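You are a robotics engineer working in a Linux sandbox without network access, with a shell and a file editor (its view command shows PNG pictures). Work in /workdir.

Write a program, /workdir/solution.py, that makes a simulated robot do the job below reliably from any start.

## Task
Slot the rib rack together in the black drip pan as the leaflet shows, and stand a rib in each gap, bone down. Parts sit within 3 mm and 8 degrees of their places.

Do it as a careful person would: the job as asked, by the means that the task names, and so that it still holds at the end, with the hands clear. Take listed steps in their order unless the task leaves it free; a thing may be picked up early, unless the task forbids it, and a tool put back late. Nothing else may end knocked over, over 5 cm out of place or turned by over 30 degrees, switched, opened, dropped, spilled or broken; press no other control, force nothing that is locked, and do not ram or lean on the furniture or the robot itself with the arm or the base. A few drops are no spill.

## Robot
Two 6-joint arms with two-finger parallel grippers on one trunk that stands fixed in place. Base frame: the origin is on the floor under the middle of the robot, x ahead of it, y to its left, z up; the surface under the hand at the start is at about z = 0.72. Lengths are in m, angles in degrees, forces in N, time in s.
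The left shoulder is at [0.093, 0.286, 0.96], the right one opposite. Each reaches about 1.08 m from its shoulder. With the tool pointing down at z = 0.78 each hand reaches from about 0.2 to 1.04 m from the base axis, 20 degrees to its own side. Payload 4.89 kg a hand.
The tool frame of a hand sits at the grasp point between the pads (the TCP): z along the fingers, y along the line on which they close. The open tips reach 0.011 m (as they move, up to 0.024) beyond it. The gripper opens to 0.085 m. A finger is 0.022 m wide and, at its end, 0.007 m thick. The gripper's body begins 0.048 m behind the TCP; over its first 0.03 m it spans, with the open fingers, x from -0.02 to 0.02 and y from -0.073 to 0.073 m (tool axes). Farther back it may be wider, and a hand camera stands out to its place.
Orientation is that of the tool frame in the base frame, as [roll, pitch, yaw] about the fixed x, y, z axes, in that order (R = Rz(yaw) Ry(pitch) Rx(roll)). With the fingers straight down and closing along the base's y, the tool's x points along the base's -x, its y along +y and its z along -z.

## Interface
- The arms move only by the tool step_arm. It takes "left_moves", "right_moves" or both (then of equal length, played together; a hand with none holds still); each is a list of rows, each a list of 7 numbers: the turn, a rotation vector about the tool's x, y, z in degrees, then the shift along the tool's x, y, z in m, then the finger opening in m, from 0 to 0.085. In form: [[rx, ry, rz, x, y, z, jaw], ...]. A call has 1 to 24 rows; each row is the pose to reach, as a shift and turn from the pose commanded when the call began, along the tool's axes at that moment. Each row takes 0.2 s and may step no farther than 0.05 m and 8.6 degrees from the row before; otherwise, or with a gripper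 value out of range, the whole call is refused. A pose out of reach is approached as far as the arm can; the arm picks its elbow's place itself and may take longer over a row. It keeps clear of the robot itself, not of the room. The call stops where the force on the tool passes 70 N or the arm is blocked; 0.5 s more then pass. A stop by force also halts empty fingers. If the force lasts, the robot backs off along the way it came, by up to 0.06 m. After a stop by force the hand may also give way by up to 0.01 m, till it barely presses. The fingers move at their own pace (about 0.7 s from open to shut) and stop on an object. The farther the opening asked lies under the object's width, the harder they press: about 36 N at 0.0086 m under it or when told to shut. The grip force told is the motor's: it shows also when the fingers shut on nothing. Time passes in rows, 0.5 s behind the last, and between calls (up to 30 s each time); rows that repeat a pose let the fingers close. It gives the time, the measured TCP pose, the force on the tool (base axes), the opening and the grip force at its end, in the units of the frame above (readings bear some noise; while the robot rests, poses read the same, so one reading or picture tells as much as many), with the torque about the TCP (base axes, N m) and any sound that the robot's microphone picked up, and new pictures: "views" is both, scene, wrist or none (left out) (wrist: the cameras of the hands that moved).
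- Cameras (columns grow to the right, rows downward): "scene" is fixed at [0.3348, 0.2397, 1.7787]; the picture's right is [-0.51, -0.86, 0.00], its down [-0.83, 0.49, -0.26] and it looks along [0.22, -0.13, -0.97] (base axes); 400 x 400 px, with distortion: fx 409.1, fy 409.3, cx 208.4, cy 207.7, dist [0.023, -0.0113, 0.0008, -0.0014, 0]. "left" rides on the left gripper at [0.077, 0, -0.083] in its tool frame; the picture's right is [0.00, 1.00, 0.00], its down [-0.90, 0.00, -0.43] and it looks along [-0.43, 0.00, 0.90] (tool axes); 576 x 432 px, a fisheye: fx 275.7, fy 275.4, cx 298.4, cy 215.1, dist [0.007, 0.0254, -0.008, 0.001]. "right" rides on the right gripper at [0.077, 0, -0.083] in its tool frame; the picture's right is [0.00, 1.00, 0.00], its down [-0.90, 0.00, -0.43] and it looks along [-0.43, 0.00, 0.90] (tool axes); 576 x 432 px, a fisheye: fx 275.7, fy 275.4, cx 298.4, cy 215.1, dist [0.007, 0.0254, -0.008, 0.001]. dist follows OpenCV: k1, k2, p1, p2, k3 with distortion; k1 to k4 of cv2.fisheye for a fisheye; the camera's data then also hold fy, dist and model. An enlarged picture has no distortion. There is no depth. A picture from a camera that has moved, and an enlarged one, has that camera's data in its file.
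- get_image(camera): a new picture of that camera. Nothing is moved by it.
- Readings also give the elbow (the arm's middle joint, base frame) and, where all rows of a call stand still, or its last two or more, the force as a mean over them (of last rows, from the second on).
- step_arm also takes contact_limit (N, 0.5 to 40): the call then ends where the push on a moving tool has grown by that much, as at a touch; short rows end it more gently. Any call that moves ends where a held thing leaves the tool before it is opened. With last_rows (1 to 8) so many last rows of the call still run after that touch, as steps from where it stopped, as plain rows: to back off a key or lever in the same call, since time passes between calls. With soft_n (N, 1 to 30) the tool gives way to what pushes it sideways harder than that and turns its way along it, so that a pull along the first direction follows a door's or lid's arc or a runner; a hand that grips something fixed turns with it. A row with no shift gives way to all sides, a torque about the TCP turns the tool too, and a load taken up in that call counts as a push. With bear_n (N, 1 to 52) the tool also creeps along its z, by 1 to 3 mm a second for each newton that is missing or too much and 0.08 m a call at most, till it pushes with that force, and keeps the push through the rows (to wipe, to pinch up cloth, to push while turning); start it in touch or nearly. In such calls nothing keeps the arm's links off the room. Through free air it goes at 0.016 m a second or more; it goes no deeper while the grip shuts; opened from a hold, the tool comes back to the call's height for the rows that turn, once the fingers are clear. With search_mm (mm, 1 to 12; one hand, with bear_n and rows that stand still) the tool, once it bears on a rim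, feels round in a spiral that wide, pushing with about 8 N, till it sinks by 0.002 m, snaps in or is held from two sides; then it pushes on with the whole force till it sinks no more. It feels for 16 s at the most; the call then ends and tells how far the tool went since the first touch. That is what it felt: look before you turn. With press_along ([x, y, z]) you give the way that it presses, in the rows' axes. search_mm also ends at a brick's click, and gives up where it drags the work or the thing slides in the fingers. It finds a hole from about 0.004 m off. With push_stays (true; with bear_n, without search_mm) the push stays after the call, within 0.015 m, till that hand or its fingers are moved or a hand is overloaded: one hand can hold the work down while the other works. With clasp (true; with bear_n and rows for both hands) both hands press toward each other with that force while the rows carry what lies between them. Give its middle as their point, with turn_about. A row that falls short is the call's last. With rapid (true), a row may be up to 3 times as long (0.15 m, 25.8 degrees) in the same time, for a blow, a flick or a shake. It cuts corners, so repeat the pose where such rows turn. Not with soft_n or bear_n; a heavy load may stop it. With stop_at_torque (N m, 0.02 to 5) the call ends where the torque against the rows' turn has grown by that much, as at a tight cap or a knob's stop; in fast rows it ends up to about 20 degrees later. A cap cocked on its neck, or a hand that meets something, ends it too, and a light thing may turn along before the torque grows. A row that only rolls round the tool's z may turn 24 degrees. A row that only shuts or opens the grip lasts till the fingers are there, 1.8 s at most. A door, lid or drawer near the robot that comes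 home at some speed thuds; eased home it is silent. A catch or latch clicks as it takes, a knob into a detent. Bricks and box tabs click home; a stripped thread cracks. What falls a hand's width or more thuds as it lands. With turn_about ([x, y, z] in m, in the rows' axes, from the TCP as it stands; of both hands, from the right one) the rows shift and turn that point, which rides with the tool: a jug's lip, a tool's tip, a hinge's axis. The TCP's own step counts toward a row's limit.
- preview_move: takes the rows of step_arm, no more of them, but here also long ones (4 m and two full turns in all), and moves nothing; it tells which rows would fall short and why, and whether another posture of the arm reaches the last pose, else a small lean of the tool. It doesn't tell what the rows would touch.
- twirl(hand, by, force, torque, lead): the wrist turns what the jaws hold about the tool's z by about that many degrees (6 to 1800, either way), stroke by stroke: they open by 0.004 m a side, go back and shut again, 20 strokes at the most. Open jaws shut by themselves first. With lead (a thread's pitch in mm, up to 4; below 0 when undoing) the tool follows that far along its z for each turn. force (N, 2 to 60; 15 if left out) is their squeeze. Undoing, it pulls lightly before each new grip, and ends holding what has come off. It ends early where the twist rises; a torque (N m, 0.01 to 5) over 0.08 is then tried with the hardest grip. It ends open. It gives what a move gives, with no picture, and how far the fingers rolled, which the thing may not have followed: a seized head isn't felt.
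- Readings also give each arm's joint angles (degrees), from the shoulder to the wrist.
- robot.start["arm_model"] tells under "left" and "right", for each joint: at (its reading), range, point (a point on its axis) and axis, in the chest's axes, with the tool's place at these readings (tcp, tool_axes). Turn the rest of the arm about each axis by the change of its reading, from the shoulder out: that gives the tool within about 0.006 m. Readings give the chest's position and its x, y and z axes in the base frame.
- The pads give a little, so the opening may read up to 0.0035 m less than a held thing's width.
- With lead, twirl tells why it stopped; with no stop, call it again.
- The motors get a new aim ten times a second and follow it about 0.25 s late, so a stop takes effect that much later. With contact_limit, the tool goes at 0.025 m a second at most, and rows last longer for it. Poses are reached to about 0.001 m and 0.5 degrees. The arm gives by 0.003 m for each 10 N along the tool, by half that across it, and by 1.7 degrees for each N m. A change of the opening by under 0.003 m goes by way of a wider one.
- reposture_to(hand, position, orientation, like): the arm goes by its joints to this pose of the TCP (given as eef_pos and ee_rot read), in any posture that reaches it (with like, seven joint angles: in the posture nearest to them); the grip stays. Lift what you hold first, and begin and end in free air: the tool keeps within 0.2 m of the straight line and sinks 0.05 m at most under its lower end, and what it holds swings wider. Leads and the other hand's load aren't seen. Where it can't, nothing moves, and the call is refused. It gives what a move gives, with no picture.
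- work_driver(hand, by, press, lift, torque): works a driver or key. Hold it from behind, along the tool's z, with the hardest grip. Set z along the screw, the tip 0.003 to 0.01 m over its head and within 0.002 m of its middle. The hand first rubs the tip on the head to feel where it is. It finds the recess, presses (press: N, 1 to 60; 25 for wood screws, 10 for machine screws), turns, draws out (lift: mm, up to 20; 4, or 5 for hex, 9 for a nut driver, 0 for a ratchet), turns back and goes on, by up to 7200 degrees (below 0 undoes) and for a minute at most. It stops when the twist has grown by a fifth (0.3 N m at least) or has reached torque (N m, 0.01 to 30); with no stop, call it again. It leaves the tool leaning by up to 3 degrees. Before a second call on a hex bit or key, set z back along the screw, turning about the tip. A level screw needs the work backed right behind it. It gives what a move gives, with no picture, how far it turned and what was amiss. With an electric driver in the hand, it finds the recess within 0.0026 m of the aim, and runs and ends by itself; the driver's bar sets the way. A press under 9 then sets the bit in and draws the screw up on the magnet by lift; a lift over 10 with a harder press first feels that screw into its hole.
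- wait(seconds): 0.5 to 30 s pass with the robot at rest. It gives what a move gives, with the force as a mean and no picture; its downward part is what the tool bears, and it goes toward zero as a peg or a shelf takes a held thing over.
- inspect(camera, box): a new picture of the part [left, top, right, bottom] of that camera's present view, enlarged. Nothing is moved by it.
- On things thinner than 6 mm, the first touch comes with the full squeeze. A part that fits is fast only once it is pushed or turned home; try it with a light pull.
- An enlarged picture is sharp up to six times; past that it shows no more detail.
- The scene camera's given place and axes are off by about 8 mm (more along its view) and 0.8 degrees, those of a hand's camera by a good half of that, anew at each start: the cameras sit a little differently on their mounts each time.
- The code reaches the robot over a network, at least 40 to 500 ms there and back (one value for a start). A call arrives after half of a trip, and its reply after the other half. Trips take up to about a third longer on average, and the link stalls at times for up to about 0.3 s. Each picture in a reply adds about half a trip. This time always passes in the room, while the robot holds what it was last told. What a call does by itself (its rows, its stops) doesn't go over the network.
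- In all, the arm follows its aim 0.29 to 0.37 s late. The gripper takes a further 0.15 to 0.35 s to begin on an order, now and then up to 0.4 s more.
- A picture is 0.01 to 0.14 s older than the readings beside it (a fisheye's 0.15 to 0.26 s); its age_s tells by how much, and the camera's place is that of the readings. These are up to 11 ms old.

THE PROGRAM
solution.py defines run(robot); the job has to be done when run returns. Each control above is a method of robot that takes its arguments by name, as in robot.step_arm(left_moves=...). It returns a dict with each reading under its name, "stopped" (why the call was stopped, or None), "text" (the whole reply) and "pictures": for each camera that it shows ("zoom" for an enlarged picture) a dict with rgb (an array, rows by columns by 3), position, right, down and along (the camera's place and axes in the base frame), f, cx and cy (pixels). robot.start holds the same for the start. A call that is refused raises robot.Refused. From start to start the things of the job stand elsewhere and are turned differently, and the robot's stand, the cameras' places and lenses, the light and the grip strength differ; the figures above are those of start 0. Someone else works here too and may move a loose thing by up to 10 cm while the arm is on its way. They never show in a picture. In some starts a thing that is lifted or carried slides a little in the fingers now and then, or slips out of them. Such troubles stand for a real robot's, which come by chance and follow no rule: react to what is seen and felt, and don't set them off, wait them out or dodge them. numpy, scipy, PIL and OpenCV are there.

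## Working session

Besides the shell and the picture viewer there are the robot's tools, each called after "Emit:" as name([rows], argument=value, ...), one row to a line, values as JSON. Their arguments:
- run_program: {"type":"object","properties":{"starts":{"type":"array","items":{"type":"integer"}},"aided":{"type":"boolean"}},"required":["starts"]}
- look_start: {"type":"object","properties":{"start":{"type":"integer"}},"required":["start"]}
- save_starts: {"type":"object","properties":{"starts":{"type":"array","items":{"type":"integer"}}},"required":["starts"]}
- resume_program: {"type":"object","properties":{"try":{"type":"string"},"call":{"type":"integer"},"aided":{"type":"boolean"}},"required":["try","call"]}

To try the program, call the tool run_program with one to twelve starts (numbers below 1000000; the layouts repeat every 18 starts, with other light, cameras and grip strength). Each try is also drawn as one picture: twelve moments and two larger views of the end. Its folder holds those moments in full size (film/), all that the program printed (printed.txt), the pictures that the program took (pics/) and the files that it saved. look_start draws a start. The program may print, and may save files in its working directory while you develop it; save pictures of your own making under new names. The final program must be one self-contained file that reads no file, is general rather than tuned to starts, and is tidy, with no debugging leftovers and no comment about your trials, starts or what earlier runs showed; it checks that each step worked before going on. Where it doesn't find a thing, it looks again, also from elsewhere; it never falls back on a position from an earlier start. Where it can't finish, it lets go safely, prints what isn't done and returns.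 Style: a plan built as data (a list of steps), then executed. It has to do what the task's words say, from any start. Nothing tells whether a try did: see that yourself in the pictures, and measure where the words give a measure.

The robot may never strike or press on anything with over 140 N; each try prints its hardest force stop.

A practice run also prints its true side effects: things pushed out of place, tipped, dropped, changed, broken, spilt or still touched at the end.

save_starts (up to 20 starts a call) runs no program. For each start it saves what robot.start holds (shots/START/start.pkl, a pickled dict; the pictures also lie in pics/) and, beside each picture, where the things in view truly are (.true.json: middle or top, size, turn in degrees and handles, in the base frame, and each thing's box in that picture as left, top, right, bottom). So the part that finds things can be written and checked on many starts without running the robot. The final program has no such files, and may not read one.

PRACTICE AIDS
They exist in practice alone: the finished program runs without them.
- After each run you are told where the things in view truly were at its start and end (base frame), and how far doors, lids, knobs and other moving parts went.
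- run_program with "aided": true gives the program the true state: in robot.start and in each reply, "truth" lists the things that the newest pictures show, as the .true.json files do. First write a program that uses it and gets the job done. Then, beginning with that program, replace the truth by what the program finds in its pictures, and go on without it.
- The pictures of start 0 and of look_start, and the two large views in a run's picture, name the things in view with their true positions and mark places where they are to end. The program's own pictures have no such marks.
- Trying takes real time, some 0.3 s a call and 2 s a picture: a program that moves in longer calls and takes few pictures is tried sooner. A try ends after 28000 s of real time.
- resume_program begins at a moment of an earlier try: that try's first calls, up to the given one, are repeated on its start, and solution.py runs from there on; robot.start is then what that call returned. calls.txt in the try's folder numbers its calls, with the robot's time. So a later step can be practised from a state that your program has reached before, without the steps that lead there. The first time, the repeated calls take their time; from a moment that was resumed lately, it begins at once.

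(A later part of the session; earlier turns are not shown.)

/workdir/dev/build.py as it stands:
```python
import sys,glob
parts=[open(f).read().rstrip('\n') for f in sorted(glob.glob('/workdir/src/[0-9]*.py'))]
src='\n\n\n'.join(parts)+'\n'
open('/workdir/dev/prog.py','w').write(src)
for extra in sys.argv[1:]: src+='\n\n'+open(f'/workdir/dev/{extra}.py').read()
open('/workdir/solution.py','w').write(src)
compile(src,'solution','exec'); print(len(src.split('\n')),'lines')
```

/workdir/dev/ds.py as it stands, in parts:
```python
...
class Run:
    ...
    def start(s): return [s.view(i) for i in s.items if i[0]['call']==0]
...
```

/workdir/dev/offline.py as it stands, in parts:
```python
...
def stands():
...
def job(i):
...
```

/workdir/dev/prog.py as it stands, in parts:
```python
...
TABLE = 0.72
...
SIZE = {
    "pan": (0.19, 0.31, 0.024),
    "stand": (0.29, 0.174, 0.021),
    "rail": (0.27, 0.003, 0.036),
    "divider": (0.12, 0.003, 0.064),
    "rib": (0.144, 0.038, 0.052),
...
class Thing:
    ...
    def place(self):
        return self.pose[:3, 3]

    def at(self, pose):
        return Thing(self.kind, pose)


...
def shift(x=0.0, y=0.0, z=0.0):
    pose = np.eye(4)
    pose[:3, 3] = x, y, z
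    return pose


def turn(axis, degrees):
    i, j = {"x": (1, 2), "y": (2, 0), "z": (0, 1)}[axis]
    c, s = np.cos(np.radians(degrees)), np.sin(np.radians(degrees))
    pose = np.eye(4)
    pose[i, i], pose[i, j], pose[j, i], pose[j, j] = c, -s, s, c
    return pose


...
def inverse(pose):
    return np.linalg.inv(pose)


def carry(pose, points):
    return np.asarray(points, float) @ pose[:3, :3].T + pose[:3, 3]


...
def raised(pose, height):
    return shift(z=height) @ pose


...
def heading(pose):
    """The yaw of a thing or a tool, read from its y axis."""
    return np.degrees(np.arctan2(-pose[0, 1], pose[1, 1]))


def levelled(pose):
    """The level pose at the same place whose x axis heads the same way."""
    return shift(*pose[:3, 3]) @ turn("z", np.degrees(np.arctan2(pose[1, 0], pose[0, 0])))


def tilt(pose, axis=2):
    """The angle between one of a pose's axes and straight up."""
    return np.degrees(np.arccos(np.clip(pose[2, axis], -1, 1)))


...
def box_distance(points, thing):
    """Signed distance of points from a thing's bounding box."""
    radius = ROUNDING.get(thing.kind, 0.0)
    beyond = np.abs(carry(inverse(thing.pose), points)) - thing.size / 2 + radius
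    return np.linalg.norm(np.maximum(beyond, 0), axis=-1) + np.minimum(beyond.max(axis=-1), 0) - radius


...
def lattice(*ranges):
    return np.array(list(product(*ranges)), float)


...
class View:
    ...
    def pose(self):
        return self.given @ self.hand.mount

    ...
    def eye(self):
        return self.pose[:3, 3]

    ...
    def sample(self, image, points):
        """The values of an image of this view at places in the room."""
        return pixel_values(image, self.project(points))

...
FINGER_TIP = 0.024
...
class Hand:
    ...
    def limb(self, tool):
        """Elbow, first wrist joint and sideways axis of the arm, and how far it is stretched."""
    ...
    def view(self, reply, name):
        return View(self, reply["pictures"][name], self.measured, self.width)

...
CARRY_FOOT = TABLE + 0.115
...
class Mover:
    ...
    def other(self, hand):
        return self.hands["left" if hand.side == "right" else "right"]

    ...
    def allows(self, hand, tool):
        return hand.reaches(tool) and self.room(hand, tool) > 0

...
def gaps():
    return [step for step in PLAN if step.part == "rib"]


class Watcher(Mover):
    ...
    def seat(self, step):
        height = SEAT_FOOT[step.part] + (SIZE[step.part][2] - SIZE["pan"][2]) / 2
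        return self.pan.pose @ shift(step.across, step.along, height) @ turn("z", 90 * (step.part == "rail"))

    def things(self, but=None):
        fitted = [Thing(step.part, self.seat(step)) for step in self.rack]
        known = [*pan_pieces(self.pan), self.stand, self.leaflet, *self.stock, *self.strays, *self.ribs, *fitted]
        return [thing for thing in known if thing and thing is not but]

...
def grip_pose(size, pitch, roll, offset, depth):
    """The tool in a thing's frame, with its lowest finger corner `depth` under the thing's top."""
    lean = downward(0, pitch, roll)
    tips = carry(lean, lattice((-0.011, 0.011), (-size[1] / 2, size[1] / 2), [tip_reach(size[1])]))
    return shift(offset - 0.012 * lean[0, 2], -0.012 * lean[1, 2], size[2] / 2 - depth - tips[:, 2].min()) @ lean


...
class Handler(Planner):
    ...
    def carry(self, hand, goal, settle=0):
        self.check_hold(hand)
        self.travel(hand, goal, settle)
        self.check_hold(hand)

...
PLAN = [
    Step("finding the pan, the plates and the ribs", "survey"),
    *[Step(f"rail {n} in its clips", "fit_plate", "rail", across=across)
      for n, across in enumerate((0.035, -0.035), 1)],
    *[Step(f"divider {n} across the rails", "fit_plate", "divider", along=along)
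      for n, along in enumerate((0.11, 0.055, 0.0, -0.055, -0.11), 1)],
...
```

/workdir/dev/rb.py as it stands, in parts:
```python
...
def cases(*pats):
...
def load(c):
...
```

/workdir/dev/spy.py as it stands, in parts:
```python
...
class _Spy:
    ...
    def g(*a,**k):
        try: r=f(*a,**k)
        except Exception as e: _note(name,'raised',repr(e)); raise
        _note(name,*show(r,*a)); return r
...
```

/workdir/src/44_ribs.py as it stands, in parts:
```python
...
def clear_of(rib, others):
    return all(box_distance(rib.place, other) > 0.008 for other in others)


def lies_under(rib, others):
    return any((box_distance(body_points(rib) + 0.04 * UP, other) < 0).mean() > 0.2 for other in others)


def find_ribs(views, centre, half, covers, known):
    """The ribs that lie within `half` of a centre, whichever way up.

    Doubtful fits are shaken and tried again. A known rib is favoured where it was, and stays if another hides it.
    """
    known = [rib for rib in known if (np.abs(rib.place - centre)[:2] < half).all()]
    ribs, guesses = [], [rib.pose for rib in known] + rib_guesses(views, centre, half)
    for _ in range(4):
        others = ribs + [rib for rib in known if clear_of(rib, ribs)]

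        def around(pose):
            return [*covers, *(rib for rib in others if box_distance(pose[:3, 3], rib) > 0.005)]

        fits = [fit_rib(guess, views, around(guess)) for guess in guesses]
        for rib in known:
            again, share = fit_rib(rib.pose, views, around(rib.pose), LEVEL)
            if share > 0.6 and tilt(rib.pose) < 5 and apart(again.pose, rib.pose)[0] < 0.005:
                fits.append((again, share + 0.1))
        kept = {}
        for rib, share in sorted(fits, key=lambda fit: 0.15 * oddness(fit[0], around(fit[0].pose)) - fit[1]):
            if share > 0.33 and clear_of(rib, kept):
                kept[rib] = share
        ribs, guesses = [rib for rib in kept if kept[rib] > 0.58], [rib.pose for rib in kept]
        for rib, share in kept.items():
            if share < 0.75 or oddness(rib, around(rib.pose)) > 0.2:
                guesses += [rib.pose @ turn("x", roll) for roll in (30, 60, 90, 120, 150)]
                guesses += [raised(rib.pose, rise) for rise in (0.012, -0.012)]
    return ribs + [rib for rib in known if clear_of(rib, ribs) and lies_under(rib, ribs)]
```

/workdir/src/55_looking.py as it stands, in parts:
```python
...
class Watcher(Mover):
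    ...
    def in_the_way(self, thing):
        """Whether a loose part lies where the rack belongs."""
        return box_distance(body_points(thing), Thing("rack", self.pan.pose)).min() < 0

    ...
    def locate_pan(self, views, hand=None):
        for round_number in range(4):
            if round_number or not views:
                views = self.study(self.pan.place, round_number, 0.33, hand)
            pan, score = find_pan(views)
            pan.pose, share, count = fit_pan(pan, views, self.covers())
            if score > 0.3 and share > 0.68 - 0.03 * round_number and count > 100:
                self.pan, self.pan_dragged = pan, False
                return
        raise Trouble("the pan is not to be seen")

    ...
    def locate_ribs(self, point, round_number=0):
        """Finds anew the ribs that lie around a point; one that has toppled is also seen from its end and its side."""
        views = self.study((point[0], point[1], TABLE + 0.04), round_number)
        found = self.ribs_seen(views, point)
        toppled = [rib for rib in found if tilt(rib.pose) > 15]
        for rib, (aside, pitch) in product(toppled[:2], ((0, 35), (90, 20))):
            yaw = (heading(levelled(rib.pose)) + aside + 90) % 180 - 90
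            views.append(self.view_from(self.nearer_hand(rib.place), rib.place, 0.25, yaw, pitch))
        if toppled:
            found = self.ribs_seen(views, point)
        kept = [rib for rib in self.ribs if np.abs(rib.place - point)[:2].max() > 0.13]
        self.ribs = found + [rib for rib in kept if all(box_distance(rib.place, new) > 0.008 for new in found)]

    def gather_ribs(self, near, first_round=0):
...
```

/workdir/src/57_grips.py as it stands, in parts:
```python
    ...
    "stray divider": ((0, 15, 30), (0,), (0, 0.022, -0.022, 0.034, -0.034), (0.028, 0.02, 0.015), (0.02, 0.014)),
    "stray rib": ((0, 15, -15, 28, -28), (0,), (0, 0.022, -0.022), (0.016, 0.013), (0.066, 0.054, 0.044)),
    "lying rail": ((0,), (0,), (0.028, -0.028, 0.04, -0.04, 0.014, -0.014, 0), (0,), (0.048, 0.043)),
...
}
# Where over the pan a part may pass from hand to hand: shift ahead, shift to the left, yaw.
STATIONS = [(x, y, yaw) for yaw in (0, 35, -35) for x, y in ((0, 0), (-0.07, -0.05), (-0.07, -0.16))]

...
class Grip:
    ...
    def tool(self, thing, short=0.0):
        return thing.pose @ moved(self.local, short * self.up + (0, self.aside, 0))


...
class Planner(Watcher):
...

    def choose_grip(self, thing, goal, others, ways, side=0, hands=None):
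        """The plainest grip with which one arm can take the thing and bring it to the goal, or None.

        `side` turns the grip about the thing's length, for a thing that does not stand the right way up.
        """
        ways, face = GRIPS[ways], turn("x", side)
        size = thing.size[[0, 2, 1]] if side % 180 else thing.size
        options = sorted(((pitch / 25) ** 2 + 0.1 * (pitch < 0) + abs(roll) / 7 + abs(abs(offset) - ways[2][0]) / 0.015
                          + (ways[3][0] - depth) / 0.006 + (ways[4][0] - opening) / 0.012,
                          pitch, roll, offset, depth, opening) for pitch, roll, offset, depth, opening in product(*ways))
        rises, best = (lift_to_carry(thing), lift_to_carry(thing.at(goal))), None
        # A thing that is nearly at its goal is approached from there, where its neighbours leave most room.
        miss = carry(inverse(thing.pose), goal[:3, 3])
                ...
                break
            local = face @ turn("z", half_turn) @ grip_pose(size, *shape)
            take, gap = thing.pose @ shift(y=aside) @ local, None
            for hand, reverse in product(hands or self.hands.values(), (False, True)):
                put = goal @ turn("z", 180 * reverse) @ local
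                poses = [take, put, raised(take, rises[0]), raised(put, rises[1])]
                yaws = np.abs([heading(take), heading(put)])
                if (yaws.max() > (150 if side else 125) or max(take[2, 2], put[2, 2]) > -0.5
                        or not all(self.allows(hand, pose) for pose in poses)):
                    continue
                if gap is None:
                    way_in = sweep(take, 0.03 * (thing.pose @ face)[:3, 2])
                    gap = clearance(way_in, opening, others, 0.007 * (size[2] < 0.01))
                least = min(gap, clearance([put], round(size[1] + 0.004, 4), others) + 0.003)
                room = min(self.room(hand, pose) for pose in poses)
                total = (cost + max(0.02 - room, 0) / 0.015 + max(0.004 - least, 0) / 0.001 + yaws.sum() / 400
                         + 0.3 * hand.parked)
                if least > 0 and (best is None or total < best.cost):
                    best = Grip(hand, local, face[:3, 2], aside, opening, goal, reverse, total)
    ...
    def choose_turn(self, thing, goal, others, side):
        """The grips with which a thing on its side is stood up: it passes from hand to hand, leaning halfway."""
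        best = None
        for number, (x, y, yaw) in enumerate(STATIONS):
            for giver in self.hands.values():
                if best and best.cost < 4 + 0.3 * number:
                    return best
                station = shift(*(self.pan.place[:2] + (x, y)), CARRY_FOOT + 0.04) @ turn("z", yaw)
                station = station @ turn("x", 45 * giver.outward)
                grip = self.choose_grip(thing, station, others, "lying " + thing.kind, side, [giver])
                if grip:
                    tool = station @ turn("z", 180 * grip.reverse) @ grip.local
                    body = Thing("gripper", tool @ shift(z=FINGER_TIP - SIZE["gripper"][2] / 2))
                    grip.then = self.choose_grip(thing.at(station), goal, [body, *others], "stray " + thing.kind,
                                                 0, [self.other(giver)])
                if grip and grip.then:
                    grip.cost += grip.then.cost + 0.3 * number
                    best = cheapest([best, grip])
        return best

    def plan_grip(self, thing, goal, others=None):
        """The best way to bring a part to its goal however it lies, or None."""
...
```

```bash
cd /workdir; python3 - <<'EOF'
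p='src/44_ribs.py'; s=open(p).read()
old=s[s.index('def lies_under('):s.index('def find_ribs(')]
new='''def looks_meaty(rib, views):
    """Whether meat shows where a rib is thought to be, be it that of another which lies on it."""
    points = carry(levelled(rib.pose), lattice(np.linspace(-0.045, 0.045, 7), (-0.008, 0.008), [0.015]))
    shown = np.array([view.sample(view.open_area, points) for view in views])
    return (shown * [view.sample(view.meatiness, points) for view in views]).sum() >= 0.75 * shown.sum()


'''
s=s.replace(old,new)
s=s.replace("A known rib is favoured where it was, and stays if another hides it.","A known upright rib is favoured where it was.")
s=s.replace("    return ribs + [rib for rib in known if clear_of(rib, ribs) and lies_under(rib, ribs)]\n","    return ribs\n")
open(p,'w').write(s)
p='src/55_looking.py'; s=open(p).read()
s=s.replace('''        kept = [rib for rib in self.ribs if np.abs(rib.place - point)[:2].max() > 0.13]
        self.ribs = found + [rib for rib in kept if all(box_distance(rib.place, new) > 0.008 for new in found)]
''','''        kept = [rib for rib in self.ribs if np.abs(rib.place - point)[:2].max() > 0.13 or looks_meaty(rib, views)]
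        self.ribs = found + [rib for rib in kept if clear_of(rib, found)]
''')
s=s.replace("toppled = [rib for rib in found if tilt(rib.pose) > 15]","toppled = [rib for rib in found if tilt(rib.pose) > 15 or rib.place[2] > TABLE + 0.08]")
open(p,'w').write(s)
EOF
cd dev; export OMP_NUM_THREADS=1 OPENBLAS_NUM_THREADS=1; cat > e12.py <<'EOF'
from rb import *
C=cases('024_*')
A=[];B=[]
for c in C[::2]:
    name,call,vs,p,T=load(c)
    for t in T:
        if t.kind=='rib' and t.tilt<3 and np.abs(t.place-p)[:2].max()<0.13:
            def val(rib):
                points = carry(levelled(rib.pose), lattice(np.linspace(-0.045, 0.045, 7), (-0.008, 0.008), [0.015]))
                shown = np.array([view.sample(view.open_area, points) for view in vs])
                return (shown * [view.sample(view.meatiness, points) for view in vs]).sum()/max(shown.sum(),1)
            A.append(val(t)); B.append(val(t.at(t.pose@shift(y=0.025))))
print(np.percentile(A,[0,1,5,25,50]),np.percentile(B,[50,75,95,99,100]))
EOF
python3 e12.py;  time timeout 500 python3 rb.py '024_*' '023_*' | grep -v 024_start148
```

```text
[0.83 0.86 0.93 0.96 0.97] [0.64 0.81 0.9  0.93 0.98]
BAD 023_start20 238 [ 946. -226.  746.] 0 14 [ 2.06  2.16 -0.07] False
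MISS 023_start48 352 [754.  22. 779.] 90
MISS 023_start48 376 [754.  21. 779.] 90
MISS 023_start48 376 [761.  84. 788.] 8
MISS 023_start48 376 [757.  52. 821.] 21
MISS 023_start48 382 [754.  21. 779.] 90
MISS 023_start48 382 [757.  52. 821.] 21
MISS 023_start48 408 [761.  84. 788.] 8
MISS 023_start48 408 [757.  52. 821.] 21
GHOST 023_start48 408 [759.73  78.21 807.19] 48
MISS 023_start48 414 [754.  21. 779.] 90
MISS 023_start48 414 [757.  52. 821.] 21
MISS 023_start48 422 [754.  21. 779.] 90
MISS 023_start48 422 [761.  84. 788.] 8
MISS 023_start48 422 [757.  52. 821.] 21
MISS 023_start5 218 [ 772. -349.  750.] 0
GHOST 023_start76 416 [1073.11 -192.06  774.6 ] 151
169 cases 364 ok; rms [0.94 0.99 1.15] max [4.05 4.04 4.52] mean z -0.3790613603720059 t 2.9944697216417664
real	4m20.047s
user	8m28.339s
sys	0m1.857s
```

```bash
cd /workdir; python3 - <<'EOF'
p='src/55_looking.py'; s=open(p).read()
s=s.replace('''        kept = [rib for rib in self.ribs if np.abs(rib.place - point)[:2].max() > 0.13 or looks_meaty(rib, views)]
''','''        kept = [rib for rib in self.ribs if np.abs(rib.place - point)[:2].max() > 0.13
                or self.in_the_way(rib) and tilt(rib.pose) < 5 and looks_meaty(rib, views)]
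''')
s=s.replace('''                self.pan, self.pan_dragged = pan, False
''','''                for rib in filter(self.in_the_way, self.ribs):
                    rib.pose = pan.pose @ inverse(self.pan.pose) @ rib.pose
                self.pan, self.pan_dragged = pan, False
''')
open(p,'w').write(s)
EOF
cd dev; export OMP_NUM_THREADS=1 OPENBLAS_NUM_THREADS=1; python3 brief.py 023_start48; cat > e12.py <<'EOF'
from rb import *
import rb
C=cases('023_start48')
for c in C:
    name,call,vs,p,T=load(c)
    if call>370: break
    cov=[t for t in T if t.kind in('rail','divider')]; kn=[t for t in T if t.kind=='rib' and abs(t.place[2]-0.786)<0.002 and t.tilt<3]
    print(call,len(vs),p,len(cov),len(kn),[(t.place*1000,t.tilt) for t in T if t.kind=='rib'])
    print('  found',[(f.place*1000,round(tilt(f.pose))) for f in find_ribs(vs,p,(0.2,0.2),cov,kn)])
EOF
python3 e12.py
```

```text
023_start48 raL raL diR diR diL shove@154 g(0,0) shove@166 g(0,0) diR shove@204 g(0,0) diL lr4/12 lr4/12 lr4 riR riR riR riR !!319:stopped in row 16 (right hand) lower:Dropped(@319 lr3 riR lr2 riR lr0 lr0 lr0 lr0 lr0 lr0 lr1 riN@420 lr0
235 3 [ 0.8  -0.23  0.76] 7 0 [(array([ 645., -292.,  750.]), 0), (array([ 730., -286.,  750.]), 0), (array([ 943., -175.,  746.]), 0), (array([ 855., -292.,  750.]), 0)]
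  found [(array([ 731.81, -285.74,  748.86]), 0), (array([ 856.3 , -292.72,  748.77]), 0), (array([ 942.97, -175.63,  746.61]), 0), (array([ 644.89, -289.95,  748.77]), 0)]
241 3 [ 0.84 -0.23  0.76] 7 0 [(array([ 645., -292.,  750.]), 0), (array([ 730., -286.,  750.]), 0), (array([ 943., -175.,  746.]), 0), (array([ 855., -292.,  750.]), 0)]
  found [(array([ 855.99, -291.81,  749.27]), 0), (array([ 943.41, -175.07,  746.15]), 0), (array([ 731.99, -284.89,  748.38]), 0)]
247 3 [ 0.75 -0.29  0.76] 7 0 [(array([ 645., -292.,  750.]), 0), (array([ 730., -286.,  750.]), 0), (array([ 943., -175.,  746.]), 0), (array([ 855., -292.,  750.]), 0)]
  found [(array([ 942.39, -175.89,  746.29]), 0), (array([ 731.55, -285.83,  748.7 ]), 0), (array([ 856.84, -292.7 ,  748.58]), 0), (array([ 647.  , -290.  ,  748.32]), 0)]
321 3 [0.76 0.02 0.76] 7 1 [(array([754.,  21., 796.]), 60), (array([762.,  77., 786.]), 0), (array([ 943., -175.,  746.]), 0), (array([ 855., -292.,  750.]), 0)]
  found [(array([762.38,  77.19, 786.  ]), 0), (array([755.86,  20.82, 793.22]), 59)]
352 3 [0.77 0.02 0.76] 7 1 [(array([754.,  22., 779.]), 90), (array([762.,  77., 786.]), 0), (array([ 943., -175.,  746.]), 0), (array([761.,  21., 824.]), 0)]
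  found [(array([762.39,  77.33, 786.  ]), 0), (array([759.88,  21.13, 824.03]), 0)]
```

```bash
cd /workdir/dev; python3 - <<'EOF'
import pickle
s=pickle.load(open('/workdir/shots/0/start.pkl','rb'))
m=s['arm_model']['right']; print(m['range'],m['at'])
EOF
python3 brief.py 024_start153; python3 lg.py 024_start153 | grep -n -i -E "shove|locate_ribs" | head -12; cat off2.py
```

```text
[[-170.0, 170.0], [-95.0, 112.0], [0.0, 0.0], [2.0, 164.0], [-66.0, 273.0], [-170.0, 170.0], [-175.0, 175.0]] [17.72, 11.08, 0.0, 97.31, 108.41, 89.98, 17.72]
024_start153 raR raR diR diR diR diR diR lr4 lr4 lr4 riR riR SLIP-rib@266 lower:Dropped(@266 lr4 riR riR SLIP-rib@302 lower:Dropped(@302 lr4/102 shove@318 lr4/90 shove@335 lr4/90 shove@351 lr4/90 shove@367 lr4/90 shove@383 lr4/90 shove@399 lr4/90 shove@416 lr4/90 shove@435 lr4/90 shove@451 lr4/90
67:221 421 locate_ribs 4 [(0.721, -0.477, 0.749, 0), (0.589, -0.25, 0.745, 0), (0.625, -0.498, 0.749, 0), (0.945, -0.382, 0.745, 0)]
68:227 431 locate_ribs 4 [(0.626, -0.498, 0.749, 0), (0.722, -0.478, 0.749, 0), (0.945, -0.38, 0.744, 0), (0.589, -0.25, 0.745, 0)]
69:233 442 locate_ribs 4 [(0.946, -0.381, 0.745, 0), (0.626, -0.498, 0.749, 0), (0.722, -0.478, 0.749, 0), (0.589, -0.25, 0.745, 0)]
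85:272 506 locate_ribs 4 [(0.758, -0.123, 0.786, 0), (0.76, -0.18, 0.786, 0), (0.946, -0.381, 0.745, 0), (0.626, -0.498, 0.749, 0)]
100:312 577 locate_ribs 4 [(0.759, -0.236, 0.786, 0), (0.76, -0.177, 0.784, 0), (0.758, -0.122, 0.785, 0), (0.687, -0.432, 0.749, 102)]
101:318 602 shove [ 0.6869 -0.4325  0.7493] right [ 0.0622 -0.0321 -0.    ] 30.0
102:328 620 locate_ribs 4 [(0.733, -0.463, 0.743, 90), (0.759, -0.236, 0.786, 0), (0.76, -0.177, 0.784, 0), (0.758, -0.122, 0.785, 0)]
103:335 651 shove [ 0.7325 -0.4626  0.7431] right [-0.0955  0.0545 -0.    ] 3.7557
104:345 673 locate_ribs 4 [(0.646, -0.439, 0.743, 90), (0.759, -0.236, 0.786, 0), (0.76, -0.177, 0.784, 0), (0.758, -0.122, 0.785, 0)]
105:351 697 shove [ 0.6456 -0.4392  0.7426] right [ 0.0695 -0.0083  0.    ] 30.0
106:361 717 locate_ribs 4 [(0.7, -0.449, 0.743, 90), (0.759, -0.236, 0.786, 0), (0.76, -0.177, 0.784, 0), (0.758, -0.122, 0.785, 0)]
107:367 744 shove [ 0.7003 -0.4494  0.7425] right [ 0.069 -0.012  0.   ] 30.0
from offline import *
def scene(i,case,rng):
    j=job(i)
    if j.stand is None:
        T=stands()[i]; j.stand=[t for t in T if t.kind=='stand'][0]; j.stock=[t for t in T if t.kind in('rail','divider')]
    steps=[s for s in PLAN if s.action=='fit_plate']; order=sorted(j.stock,key=lambda p:carry(inverse(j.stand.pose),p.place)@(0.1,1,0))
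    if case.startswith('rib'):
        j.rack=steps; j.stock=[]; k=rng.integers(0,4)
        if len(j.ribs)<=k: return None
        for r,s in zip(j.ribs[:k],gaps()): r.pose=j.seat(s)
        r=j.ribs[k]; p=r.place if case=='rib home' else j.pan.place+(rng.uniform(-.12,.12),rng.uniform(-.22,-.19),0)
        r.pose=shift(p[0],p[1],TABLE+0.021)@turn('z',heading(r.pose)+rng.normal(0,20))@turn('x',rng.choice([90,-90]))
        if any(box_distance(body_points(r),o).min()<-0.003 for o in j.ribs if o is not r): return None
        return j,r,gaps()[k]
    k=rng.integers(0,2) if case.startswith('rail') else rng.integers(2,7)
    if case=='tent': k=rng.integers(2,5)
    j.rack=steps[:k]; j.stock=order[k+1:]; p=order[k]; H=p.size[2]; st=steps[k]
    x,y,_=carry(inverse(j.stand.pose),p.place)
    if case.endswith('stand'): p.pose=j.stand.pose@shift(x+rng.normal(0,.005),y-H/2-rng.uniform(0,.006),0.012)@turn('z',rng.normal(0,4))@turn('x',90)
    elif case=='tent': p.pose=j.stand.pose@shift(x+rng.normal(0,.003),y-0.004,0.008)@turn('x',-36)@shift(z=0.032)
    elif case.endswith('rails'):
        if k>5: return None
        p.pose=j.pan.pose@shift(rng.normal(0,.012),st.along-0.03,0.0295)@turn('z',rng.normal(0,10))@turn('x',rng.choice([90,-90]))
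    elif case.endswith('pan'): p.pose=j.pan.pose@shift(rng.choice([-0.06,0.06,0]) if k==0 else rng.choice([-0.06,0]),0,-0.0065)@turn('z',90)@turn('x',rng.choice([90,-90]))
    elif case.endswith('table'): p.pose=shift(*(j.pan.place[:2]+(rng.uniform(-.17,-.15),rng.uniform(-.1,.1))),TABLE+0.0015)@turn('z',90+rng.normal(0,15))@turn('x',rng.choice([90,-90]))
    j.strays=[p]
    if any(box_distance(body_points(p),o).min()<-0.003 for o in j.ribs): return None
    return j,p,st
def show(g): return f"{g.hand.side[0]}{'>' if g.then else ''}{g.cost:.0f}"
def solve(a):
    i,case,seed=a; s=scene(i,case,np.random.default_rng(seed*100+i))
    if s is None: return ''
    j,t,st=s; out=''
    if t.kind=='rib':
        for _ in range(3):
            g=j.plan_grip(t,j.seat(st))
            if g: return out+show(g)
            u=j.plan_push(t,j.seat(st))
            if not u: return out+'X'
            out+='p' if u.cost<30 else 'P'; t.pose=moved(t.pose,u.stroke-0.01*unit(u.stroke))
        return out+'X'
    for st in [s for s in PLAN if s.action=='fit_plate' and s not in j.rack and s.part==t.kind]:
        for _ in range(4):
            P=j.plates_for(st); p,g=next(((p,g) for p in P for g in [j.plan_grip(p,j.seat(st))] if g),(None,None))
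            if g:
                j.forget(p); j.rack.append(st)
                if p is t: return out+show(g)
                out+='.'; break
            P.sort(key=lambda p:p in j.stock); u=next(filter(None,(j.plan_push(p,j.seat(st)) for p in P)),None)
            if not u: return out+'X'
            out+=('p' if u.cost<30 else 'P') if u.thing is t else 's'; u.thing.pose=moved(u.thing.pose,u.stroke-0.01*unit(u.stroke))
        else: return out+'X'
if __name__=='__main__':
    from multiprocessing import Pool
    with Pool(2) as p:
        for case in sys.argv[1:] or ('div stand','rail stand','tent','div rails','rail pan','div table','rib home','rib between'):
            t0=time.time(); print(case,':',*p.map(solve,[(i,case,1) for i in range(18)],1),f'{time.time()-t0:.0f}s',flush=True)
```

```bash
cd /workdir; python3 - <<'EOF'
p='src/57_grips.py'; s=open(p).read()
s=s.replace('''STATIONS = [(x, y, yaw) for yaw in (0, 35, -35) for x, y in ((0, 0), (-0.07, -0.05), (-0.07, -0.16))]''',
'''STATIONS = [(x, y, yaw) for yaw in (0, 35, -35) for x, y in ((0, 0), (-0.07, -0.05), (-0.07, -0.16), (-0.04, -0.26))]''')
s=s.replace("# Where over the pan a part may pass from hand to hand: shift ahead, shift to the left, yaw.","# Where a part may pass from hand to hand: shift ahead of the pan's middle, shift to the left, yaw.")
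old=s[s.index('        best = None\n        for number, (x, y, yaw)'):s.index('                grip = self.choose_grip(thing, station')]
new='''        def crowd(station):
            below = shift(*station[:2, 3], TABLE + 0.05)
            return sum(box_distance(below[:3, 3], other) < 0.06 for other in others if other.kind in ("rib", "divider"))

        best = None
        stations = [shift(*(self.pan.place[:2] + (x, y)), CARRY_FOOT + 0.04) @ turn("z", yaw) for x, y, yaw in STATIONS]
        # A rib is not passed on over the rack or other ribs if there is room elsewhere.
        for number, level in enumerate(sorted(stations, key=crowd) if thing.kind == "rib" else stations):
            for giver in self.hands.values():
                if best and best.cost < 4 + 0.3 * number:
                    return best
                station = level @ turn("x", 45 * giver.outward)
'''
s=s.replace(old,new)
s=s.replace('''            below = shift(*station[:2, 3], TABLE + 0.05)
            return sum(box_distance(below[:3, 3], other) < 0.06 for other in others if other.kind in ("rib", "divider"))''','''            below = np.array([*station[:2, 3], TABLE + 0.05])
            return sum(box_distance(below, other) < 0.06 for other in others if other.kind in ("rib", "divider"))''')
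open(p,'w').write(s)
EOF
cd dev; cat > e13.py <<'EOF'
from offline import *
def sc(i,x,y,h,roll):
    j=job(i); j.rack=[s for s in PLAN if s.action=='fit_plate']; j.stock=[]
    if j.stand is None: j.stand=[t for t in stands()[i] if t.kind=='stand'][0]
    for r,s in zip(j.ribs[:3],gaps()): j.free_spots.append(r.pose); r.pose=j.seat(s)
    r=j.ribs[3]; j.free_spots.append(r.pose); r.pose=shift(x,y,0.743)@turn('z',h)@turn('x',roll)
    return j,r
def f(a):
    j,r=sc(9,0.7,-0.449,*a); t0=time.time(); g=j.plan_grip(r,j.seat(gaps()[3]))
    return a,g and (g.hand.side,round(g.cost,1),round(heading(g.tool(r))),(g.goal[:2,3]-j.pan.place[:2]).round(2).tolist(),round(heading(levelled(g.goal))),round(heading(g.goal@turn('z',180*g.reverse)@g.local))),round(time.time()-t0)
from multiprocessing import Pool
with Pool(2) as p:
    for o in p.imap(f,[(h,roll) for roll in (90,-90) for h in (-80,-60,-40,-20,-10,0,10,20,40,60,80)]): print(o)
EOF
export OMP_NUM_THREADS=1 OPENBLAS_NUM_THREADS=1; python3 e13.py
```

```text
((-80, 90), None, 1)
((-60, 90), None, 1)
((-40, 90), None, 1)
((-20, 90), None, 1)
((-10, 90), None, 1)
((0, 90), None, 1)
((10, 90), None, 1)
((20, 90), None, 1)
((40, 90), None, 1)
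((60, 90), None, 1)
((80, 90), None, 1)
((-80, -90), None, 1)
((-60, -90), None, 1)
((-40, -90), None, 1)
((-20, -90), None, 1)
((-10, -90), None, 1)
((0, -90), None, 1)
((10, -90), None, 1)
((20, -90), None, 1)
((40, -90), None, 1)
((60, -90), None, 1)
((80, -90), None, 1)
```

```bash
cd /workdir/dev; export OMP_NUM_THREADS=1 OPENBLAS_NUM_THREADS=1; cat > e14.py <<'EOF'
from offline import *
exec(open('e13.py').read().split('def f(a)')[0].split('\n',1)[1])
j,r=sc(9,0.7,-0.449,0,90); print(j.pan.place,[x.place for x in j.ribs],j.stand.place)
others=j.things(but=r)
for side in (90,-90):
  if tilt(r.pose@turn('x',side))<50:
    for x,y,yaw in STATIONS:
        for giver in j.hands.values():
            st=shift(*(j.pan.place[:2] + (x, y)), CARRY_FOOT + 0.04) @ turn("z", yaw)@turn('x',45*giver.outward)
            g=j.choose_grip(r,st,others,'lying rib',side,[giver]); t=None
            if g:
                tool = st @ turn("z", 180 * g.reverse) @ g.local
                body = Thing("gripper", tool @ shift(z=FINGER_TIP - SIZE["gripper"][2] / 2))
                t=j.choose_grip(r.at(st), j.seat(gaps()[3]), [body, *others], "stray rib",0, [j.other(giver)])
            print(side,x,y,yaw,giver.side,g and round(g.cost,1),t and round(t.cost,1))
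EOF
python3 e14.py; python3 lg.py 024_start153 | sed -n 1,6p
```

```text
[ 0.76 -0.21  0.73] [array([ 0.76, -0.12,  0.79]), array([ 0.76, -0.18,  0.79]), array([ 0.76, -0.23,  0.79]), array([ 0.7 , -0.45,  0.74])] [0.72 0.06 0.73]
-90 0 0 0 right None None
-90 0 0 0 left None None
-90 -0.07 -0.05 0 right None None
-90 -0.07 -0.05 0 left None None
-90 -0.07 -0.16 0 right None None
-90 -0.07 -0.16 0 left None None
-90 -0.04 -0.26 0 right None None
-90 -0.04 -0.26 0 left None None
-90 0 0 35 right 0.4 None
-90 0 0 35 left None None
-90 -0.07 -0.05 35 right 0.4 None
-90 -0.07 -0.05 35 left None None
-90 -0.07 -0.16 35 right 0.4 None
-90 -0.07 -0.16 35 left None None
-90 -0.04 -0.26 35 right 0.4 None
-90 -0.04 -0.26 35 left None None
-90 0 0 -35 right 0.4 None
-90 0 0 -35 left None None
-90 -0.07 -0.05 -35 right 0.4 None
-90 -0.07 -0.05 -35 left None None
-90 -0.07 -0.16 -35 right 0.4 None
-90 -0.07 -0.16 -35 left None None
-90 -0.04 -0.26 -35 right 0.4 None
-90 -0.04 -0.26 -35 left None None
0 0 plan {('rib', 1): 19, ('rib', 3): 14}
26 53 calibrate 1560 None
26 53 locate_pan [ 0.759  -0.2074  0.732 ]
33 82 locate_plates [0.7192 0.0591 0.7305] rrddddd
33 82 survey 4 [ 1.0985 -0.2149  0.8379]
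37 88 confirm rail 0.0005 [ 0.7206 -0.011   0.746 ]
```

```bash
cd /workdir/dev; export OMP_NUM_THREADS=1 OPENBLAS_NUM_THREADS=1; cat >> e14.py <<'EOF'
print('---')
L=j.hands['left']
for k in range(4):
    print(k,[round(L.limb(raised(j.seat(gaps()[k])@grip_pose(r.size,p,0,-0.022,0.016),0.075))[3],3) for p in (0,15,28,38)])
EOF
python3 e14.py | tail -4; python3 - <<'EOF'
from offline import *
for i in range(18):
    j=job(i); r=Thing('rib',np.eye(4))
    print(i,j.pan.place[:2],*[[round(min(h.limb(raised(j.seat(g)@grip_pose(r.size,p,0,-0.022,0.016),0.075))[3] for p in (0,28)),2) for g in (gaps()[0],gaps()[3])] for h in j.hands.values()],[x.place[:2] for x in j.ribs])
EOF
```

```text
0 [np.float64(0.779), np.float64(0.726), np.float64(0.686), np.float64(0.661)]
1 [np.float64(0.814), np.float64(0.763), np.float64(0.725), np.float64(0.702)]
2 [np.float64(0.851), np.float64(0.802), np.float64(0.766), np.float64(0.743)]
3 [np.float64(0.89), np.float64(0.843), np.float64(0.808), np.float64(0.787)]
0 [0.71 0.04] [np.float64(0.65), np.float64(0.54)] [np.float64(0.49), np.float64(0.59)] [array([ 0.6 , -0.24]), array([ 0.67, -0.24]), array([ 0.74, -0.25]), array([ 0.81, -0.25])]
1 [ 0.76 -0.01] [np.float64(0.65), np.float64(0.56)] [np.float64(0.56), np.float64(0.66)] [array([ 0.59, -0.13]), array([ 0.68, -0.3 ]), array([ 0.75, -0.3 ]), array([ 0.95, -0.25])]
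2 [ 0.76 -0.01] [np.float64(0.65), np.float64(0.56)] [np.float64(0.56), np.float64(0.66)] [array([ 0.57, -0.33]), array([ 0.73, -0.29]), array([ 0.95, -0.23]), array([ 0.87, -0.3 ])]
3 [ 0.76 -0.06] [np.float64(0.62), np.float64(0.53)] [np.float64(0.59), np.float64(0.7)] [array([ 0.62, -0.35]), array([ 0.69, -0.35]), array([ 0.76, -0.35]), array([ 0.83, -0.35])]
4 [ 0.76 -0.06] [np.float64(0.62), np.float64(0.53)] [np.float64(0.59), np.float64(0.7)] [array([ 0.6 , -0.04]), array([ 0.95, -0.28]), array([ 0.78, -0.35]), array([ 0.85, -0.35])]
5 [ 0.76 -0.06] [np.float64(0.62), np.float64(0.53)] [np.float64(0.59), np.float64(0.7)] [array([ 0.67, -0.34]), array([ 1.  , -0.26]), array([ 0.77, -0.35]), array([ 0.84, -0.35])]
6 [ 0.76 -0.01] [np.float64(0.65), np.float64(0.56)] [np.float64(0.56), np.float64(0.66)] [array([ 0.62, -0.29]), array([ 0.69, -0.29]), array([ 0.76, -0.29]), array([ 0.94, -0.12])]
7 [0.76 0.09] [np.float64(0.72), np.float64(0.61)] [np.float64(0.52), np.float64(0.6)] [array([ 0.68, -0.2 ]), array([ 0.75, -0.2 ]), array([ 0.82, -0.2 ]), array([ 0.91, -0.21])]
8 [ 0.76 -0.02] [np.float64(0.64), np.float64(0.55)] [np.float64(0.57), np.float64(0.67)] [array([ 0.61, -0.29]), array([ 0.68, -0.29]), array([ 0.75, -0.3 ]), array([ 0.92, -0.29])]
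9 [ 0.76 -0.21] [np.float64(0.54), np.float64(0.48)] [np.float64(0.69), np.float64(0.81)] [array([ 0.63, -0.5 ]), array([ 0.59, -0.25]), array([ 0.72, -0.48]), array([ 0.95, -0.38])]
10 [0.76 0.04] [np.float64(0.69), np.float64(0.58)] [np.float64(0.54), np.float64(0.63)] [array([ 0.65, -0.25]), array([ 0.92, -0.03]), array([ 0.79, -0.25]), array([ 0.86, -0.25])]
11 [ 0.76 -0.11] [np.float64(0.59), np.float64(0.51)] [np.float64(0.62), np.float64(0.73)] [array([ 0.62, -0.39]), array([ 0.93, -0.17]), array([ 0.72, -0.4 ]), array([ 0.85, -0.41])]
12 [ 0.76 -0.01] [np.float64(0.65), np.float64(0.56)] [np.float64(0.56), np.float64(0.66)] [array([ 0.65, -0.29]), array([ 0.73, -0.29]), array([ 0.94, -0.17]), array([ 0.85, -0.29])]
13 [ 0.71 -0.11] [np.float64(0.55), np.float64(0.47)] [np.float64(0.58), np.float64(0.7)] [array([ 0.61, -0.41]), array([ 0.68, -0.4 ]), array([ 0.75, -0.4 ]), array([ 0.82, -0.4 ])]
14 [ 0.76 -0.01] [np.float64(0.65), np.float64(0.56)] [np.float64(0.56), np.float64(0.66)] [array([ 0.63, -0.3 ]), array([ 0.77, -0.3 ]), array([0.93, 0.05]), array([ 0.96, -0.28])]
15 [0.71 0.04] [np.float64(0.65), np.float64(0.54)] [np.float64(0.49), np.float64(0.59)] [array([ 0.58, -0.23]), array([ 0.65, -0.24]), array([ 0.88, -0.04]), array([ 0.75, -0.25])]
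16 [ 0.76 -0.01] [np.float64(0.65), np.float64(0.56)] [np.float64(0.56), np.float64(0.66)] [array([ 0.64, -0.29]), array([ 0.71, -0.29]), array([ 0.78, -0.29]), array([ 0.99, -0.31])]
17 [ 0.76 -0.01] [np.float64(0.65), np.float64(0.56)] [np.float64(0.56), np.float64(0.66)] [array([ 0.68, -0.32]), array([ 0.91, -0.06]), array([ 0.81, -0.3 ]), array([ 0.86, -0.32])]
```

```bash
cd /workdir; sed -i 's/    "stray rib": ((0, 15, -15, 28, -28), (0,)/    "stray rib": ((0, 15, -15, 28, -28, 38), (0,)/' src/57_grips.py; cd dev; export OMP_NUM_THREADS=1 OPENBLAS_NUM_THREADS=1; python3 e13.py; timeout 500 python3 off2.py 'rib home' 'rib between'
```

```text
((-80, 90), None, 1)
((-60, 90), None, 1)
((-40, 90), None, 1)
((-20, 90), ('right', np.float64(5.8), -20, [-0.07, -0.16], -35, 145), 1)
((-10, 90), ('right', np.float64(5.8), -10, [-0.07, -0.16], -35, 145), 1)
((0, 90), ('right', np.float64(5.7), 0, [-0.07, -0.16], -35, 145), 1)
((10, 90), ('right', np.float64(5.8), 10, [-0.07, -0.16], -35, 145), 0)
((20, 90), ('right', np.float64(5.8), 20, [-0.07, -0.16], -35, 145), 0)
((40, 90), None, 2)
((60, 90), None, 1)
((80, 90), None, 1)
((-80, -90), None, 2)
((-60, -90), None, 2)
((-40, -90), None, 2)
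((-20, -90), None, 1)
((-10, -90), None, 1)
((0, -90), None, 1)
((10, -90), None, 1)
((20, -90), None, 1)
((40, -90), None, 2)
((60, -90), None, 1)
((80, -90), None, 2)
rib home : r>2  r>2 r>2 r>2 r>1 r>2  r>3 pr>3 r>3 r>2 r>2 r>3 r>2 r>2 r>3 r>2 26s
rib between : r>2  r>2 r>2 r>2  r>2   r>3 r>2 r>2  r>2 r>2   r>2 1s
```

```bash
cd /workdir/dev; export OMP_NUM_THREADS=1 OPENBLAS_NUM_THREADS=1; cat > e14.py <<'EOF'
from offline import *
exec(open('e13.py').read().split('def f(a)')[0].split('\n',1)[1])
for h,roll in ((0,-90),(60,90)):
 j,r=sc(9,0.7,-0.449,h,roll); others=j.things(but=r); print(h,roll)
 for side in (90,-90):
  if tilt(r.pose@turn('x',side))<50:
    for x,y,yaw in STATIONS:
        for giver in [j.hands['right']]:
            st=shift(*(j.pan.place[:2] + (x, y)), CARRY_FOOT + 0.04) @ turn("z", yaw)@turn('x',45*giver.outward)
            g=j.choose_grip(r,st,others,'lying rib',side,[giver]); t=None
            if g:
                tool = st @ turn("z", 180 * g.reverse) @ g.local
                body = Thing("gripper", tool @ shift(z=FINGER_TIP - SIZE["gripper"][2] / 2))
                t=j.choose_grip(r.at(st), j.seat(gaps()[3]), [body, *others], "stray rib",0, [j.other(giver)])
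                t2=j.choose_grip(r.at(st), j.seat(gaps()[3]), others, "stray rib",0, [j.other(giver)])
                print(side,x,y,yaw,giver.side,round(g.cost,1),carry(inverse(st),tool[:3,3]),round(heading(tool)),t and round(t.cost,1),t2 and (round(t2.cost,1),t2.local[:3,2:].T))
EOF
python3 e14.py
```

```text
0 -90
90 0 0 0 right 0.0 [-0.03 -0.01  0.  ] 0 None (np.float64(2.3), array([[ 0.62,  0.  , -0.79],
       [-0.01,  0.  ,  0.03]]))
90 -0.07 -0.05 0 right 0.0 [-0.03 -0.01 -0.  ] 0 None (np.float64(2.3), array([[ 0.62,  0.  , -0.79],
       [-0.01,  0.  ,  0.03]]))
90 -0.07 -0.16 0 right 0.0 [-0.03 -0.01  0.  ] 0 None (np.float64(2.3), array([[ 0.62,  0.  , -0.79],
       [-0.01,  0.  ,  0.03]]))
90 -0.04 -0.26 0 right 0.0 [-0.03 -0.01 -0.  ] 0 None None
90 0 0 35 right 0.1 [-0.03 -0.01  0.  ] 35 None (np.float64(2.4), array([[ 0.62,  0.  , -0.79],
       [-0.01,  0.  ,  0.03]]))
90 -0.07 -0.05 35 right 0.1 [-0.03 -0.01  0.  ] 35 None (np.float64(2.4), array([[ 0.62,  0.  , -0.79],
       [-0.01,  0.  ,  0.03]]))
90 -0.07 -0.16 35 right 0.1 [-0.03 -0.01 -0.  ] 35 None (np.float64(2.4), array([[ 0.62,  0.  , -0.79],
       [-0.01,  0.  ,  0.03]]))
90 -0.04 -0.26 35 right 0.1 [-0.03 -0.01 -0.  ] 35 None None
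90 0 0 -35 right 0.1 [-0.03 -0.01  0.  ] -35 None None
90 -0.07 -0.05 -35 right 0.1 [-0.03 -0.01  0.  ] -35 None (np.float64(3.1), array([[ 0.62,  0.  , -0.79],
       [-0.01,  0.  ,  0.03]]))
90 -0.07 -0.16 -35 right 0.1 [-0.03 -0.01 -0.  ] -35 None (np.float64(2.4), array([[ 0.62,  0.  , -0.79],
       [-0.01,  0.  ,  0.03]]))
90 -0.04 -0.26 -35 right 0.1 [-0.03 -0.01 -0.  ] -35 None None
60 90
-90 0 0 0 right 0.3 [-0.03 -0.01  0.  ] 0 None (np.float64(2.3), array([[ 0.62,  0.  , -0.79],
       [-0.01,  0.  ,  0.03]]))
-90 -0.07 -0.05 0 right 0.3 [-0.03 -0.01 -0.  ] 0 None (np.float64(2.3), array([[ 0.62,  0.  , -0.79],
       [-0.01,  0.  ,  0.03]]))
-90 -0.07 -0.16 0 right 0.3 [-0.03 -0.01  0.  ] 0 None (np.float64(2.3), array([[ 0.62,  0.  , -0.79],
       [-0.01,  0.  ,  0.03]]))
-90 -0.04 -0.26 0 right 0.3 [-0.03 -0.01 -0.  ] 0 None None
-90 0 0 35 right 0.4 [-0.03 -0.01  0.  ] 35 None (np.float64(2.4), array([[ 0.62,  0.  , -0.79],
       [-0.01,  0.  ,  0.03]]))
-90 -0.07 -0.05 35 right 0.4 [-0.03 -0.01  0.  ] 35 None (np.float64(2.4), array([[ 0.62,  0.  , -0.79],
       [-0.01,  0.  ,  0.03]]))
-90 -0.07 -0.16 35 right 0.4 [-0.03 -0.01 -0.  ] 35 None (np.float64(2.4), array([[ 0.62,  0.  , -0.79],
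       [-0.01,  0.  ,  0.03]]))
-90 -0.04 -0.26 35 right 0.4 [-0.03 -0.01 -0.  ] 35 None None
-90 0 0 -35 right 0.4 [-0.03 -0.01  0.  ] -35 None None
-90 -0.07 -0.05 -35 right 0.4 [-0.03 -0.01  0.  ] -35 None (np.float64(3.1), array([[ 0.62,  0.  , -0.79],
       [-0.01,  0.  ,  0.03]]))
-90 -0.07 -0.16 -35 right 0.4 [-0.03 -0.01 -0.  ] -35 None (np.float64(2.4), array([[ 0.62,  0.  , -0.79],
       [-0.01,  0.  ,  0.03]]))
-90 -0.04 -0.26 -35 right 0.4 [-0.03 -0.01 -0.  ] -35 None None
```

```bash
cd /workdir; python3 - <<'EOF'
p='src/57_grips.py'; s=open(p).read()
s=s.replace('''ways, side=0, hands=None):''','''ways, side=0, hands=None, end=0):''')
s=s.replace('''        `side` turns the grip about the thing's length, for a thing that does not stand the right way up.
''','''        `side` turns the grip about the thing's length, for a thing that does not stand the right way up;
        the sign of `end` asks for a hold toward that end of the goal.
''')
s=s.replace('''                        or not all(self.allows(hand, pose) for pose in poses)):
                    continue
                if gap is None''','''                        or end * carry(inverse(goal), put[:3, 3])[0] < -0.001
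                        or not all(self.allows(hand, pose) for pose in poses)):
                    continue
                if gap is None''')
s=s.replace('''            for giver in self.hands.values():
                if best and best.cost < 4 + 0.3 * number:
                    return best
''','''            if best and best.cost < 4 + 0.3 * number:
                break
            for giver, end in product(self.hands.values(), (-1, 1)):
''')
s=s.replace('''"lying " + thing.kind, side, [giver])''','''"lying " + thing.kind, side, [giver], end)''')
open(p,'w').write(s)
EOF
cd dev; export OMP_NUM_THREADS=1 OPENBLAS_NUM_THREADS=1; python3 e13.py; timeout 500 python3 off2.py
```

```text
((-80, 90), ('right', np.float64(5.7), 100, [-0.07, -0.16], -35, -35), 1)
((-60, 90), ('right', np.float64(5.8), 120, [-0.07, -0.16], -35, -35), 1)
((-40, 90), ('right', np.float64(5.8), 140, [-0.07, -0.16], -35, -35), 2)
((-20, 90), ('right', np.float64(5.8), -20, [-0.07, -0.16], -35, 145), 1)
((-10, 90), ('right', np.float64(5.8), -10, [-0.07, -0.16], -35, 145), 1)
((0, 90), ('right', np.float64(5.7), 0, [-0.07, -0.16], -35, 145), 1)
((10, 90), ('right', np.float64(5.8), 10, [-0.07, -0.16], -35, 145), 1)
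((20, 90), ('right', np.float64(5.8), 20, [-0.07, -0.16], -35, 145), 1)
((40, 90), ('right', np.float64(5.8), -140, [-0.07, -0.16], -35, -35), 2)
((60, 90), ('right', np.float64(5.8), -120, [-0.07, -0.16], -35, -35), 1)
((80, 90), ('right', np.float64(5.7), -100, [-0.07, -0.16], -35, -35), 1)
((-80, -90), ('right', np.float64(5.7), -80, [-0.07, -0.16], -35, -35), 1)
((-60, -90), ('right', np.float64(5.6), -60, [-0.07, -0.16], -35, -35), 1)
((-40, -90), ('right', np.float64(5.6), -40, [-0.07, -0.16], -35, -35), 1)
((-20, -90), ('right', np.float64(5.5), -20, [-0.07, -0.16], -35, -35), 1)
((-10, -90), ('right', np.float64(5.5), -10, [-0.07, -0.16], -35, -35), 1)
((0, -90), ('right', np.float64(5.5), 0, [-0.07, -0.16], -35, -35), 1)
((10, -90), ('right', np.float64(5.5), 10, [-0.07, -0.16], -35, -35), 1)
((20, -90), ('right', np.float64(5.5), 20, [-0.07, -0.16], -35, -35), 1)
((40, -90), ('right', np.float64(5.6), 40, [-0.07, -0.16], -35, -35), 1)
((60, -90), ('right', np.float64(5.6), 60, [-0.07, -0.16], -35, -35), 1)
((80, -90), ('right', np.float64(5.7), 80, [-0.07, -0.16], -35, -35), 1)
div stand : .pl>1 ..l>5 .pl>2 .r>3 .pl>2 ...pl>3 ..r>3 ....l>1 ...r>3 ..pl>3 .pl>2 ..r>3 ..l>3 ...pr>3 ...r>3 .pl>2 ..l>4 ...r>3 21s
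rail stand : l>6 .l>2 .l>2 l>9 l>6 .l>4 l>4 .l>4 .l>2 r>5 l>4 .l>6 .l>4 .r>5 .l>4 l>4 .l>4 .l>2 13s
tent : Psp.l1 pl2 .spl2 .p.l3 .pl6 ..p.l0 Psp.l1 ..p.l1 Psp.l2 ..p.r0 pl4 ..pr6 .pl8 ...pr7 Psp.l2 pl2 .pl6 Psp.l1 35s
div rails : r>2 r>2 l>2 l>2 r>2 r>2 r>2 r>1 r>2 r>3 r>2 l>4 l>2 l>2 r>1 r>2 l>2 r>2 3s
rail pan : r>5 r>2 X X r>5 X r>5 X r>2 r>6 r>5 X X X r>2 r>5 X r>2 29s
div table : .l>2 ..l>2 .r>2 .l>2 .l>2 ...l>2 ..l>2 ....l>2 ...l>2 ..l>4 .r>2 ..r>2 ..r>2 ...r>2 ...l>2 .l>2 ..r>2 ...l>2 6s
rib home : r>2  r>2 r>2 r>2 r>1 r>2  r>3 r>3 r>3 r>2 l>2 r>3 r>2 r>2 l>3 r>2 3s
rib between : l>2  r>2 r>2 r>2  r>2   r>3 r>2 r>2  r>2 r>2   r>2 3s
```

```bash
cd /workdir; python3 dev/build.py spy slip randplate
```

```text
2144 lines
```

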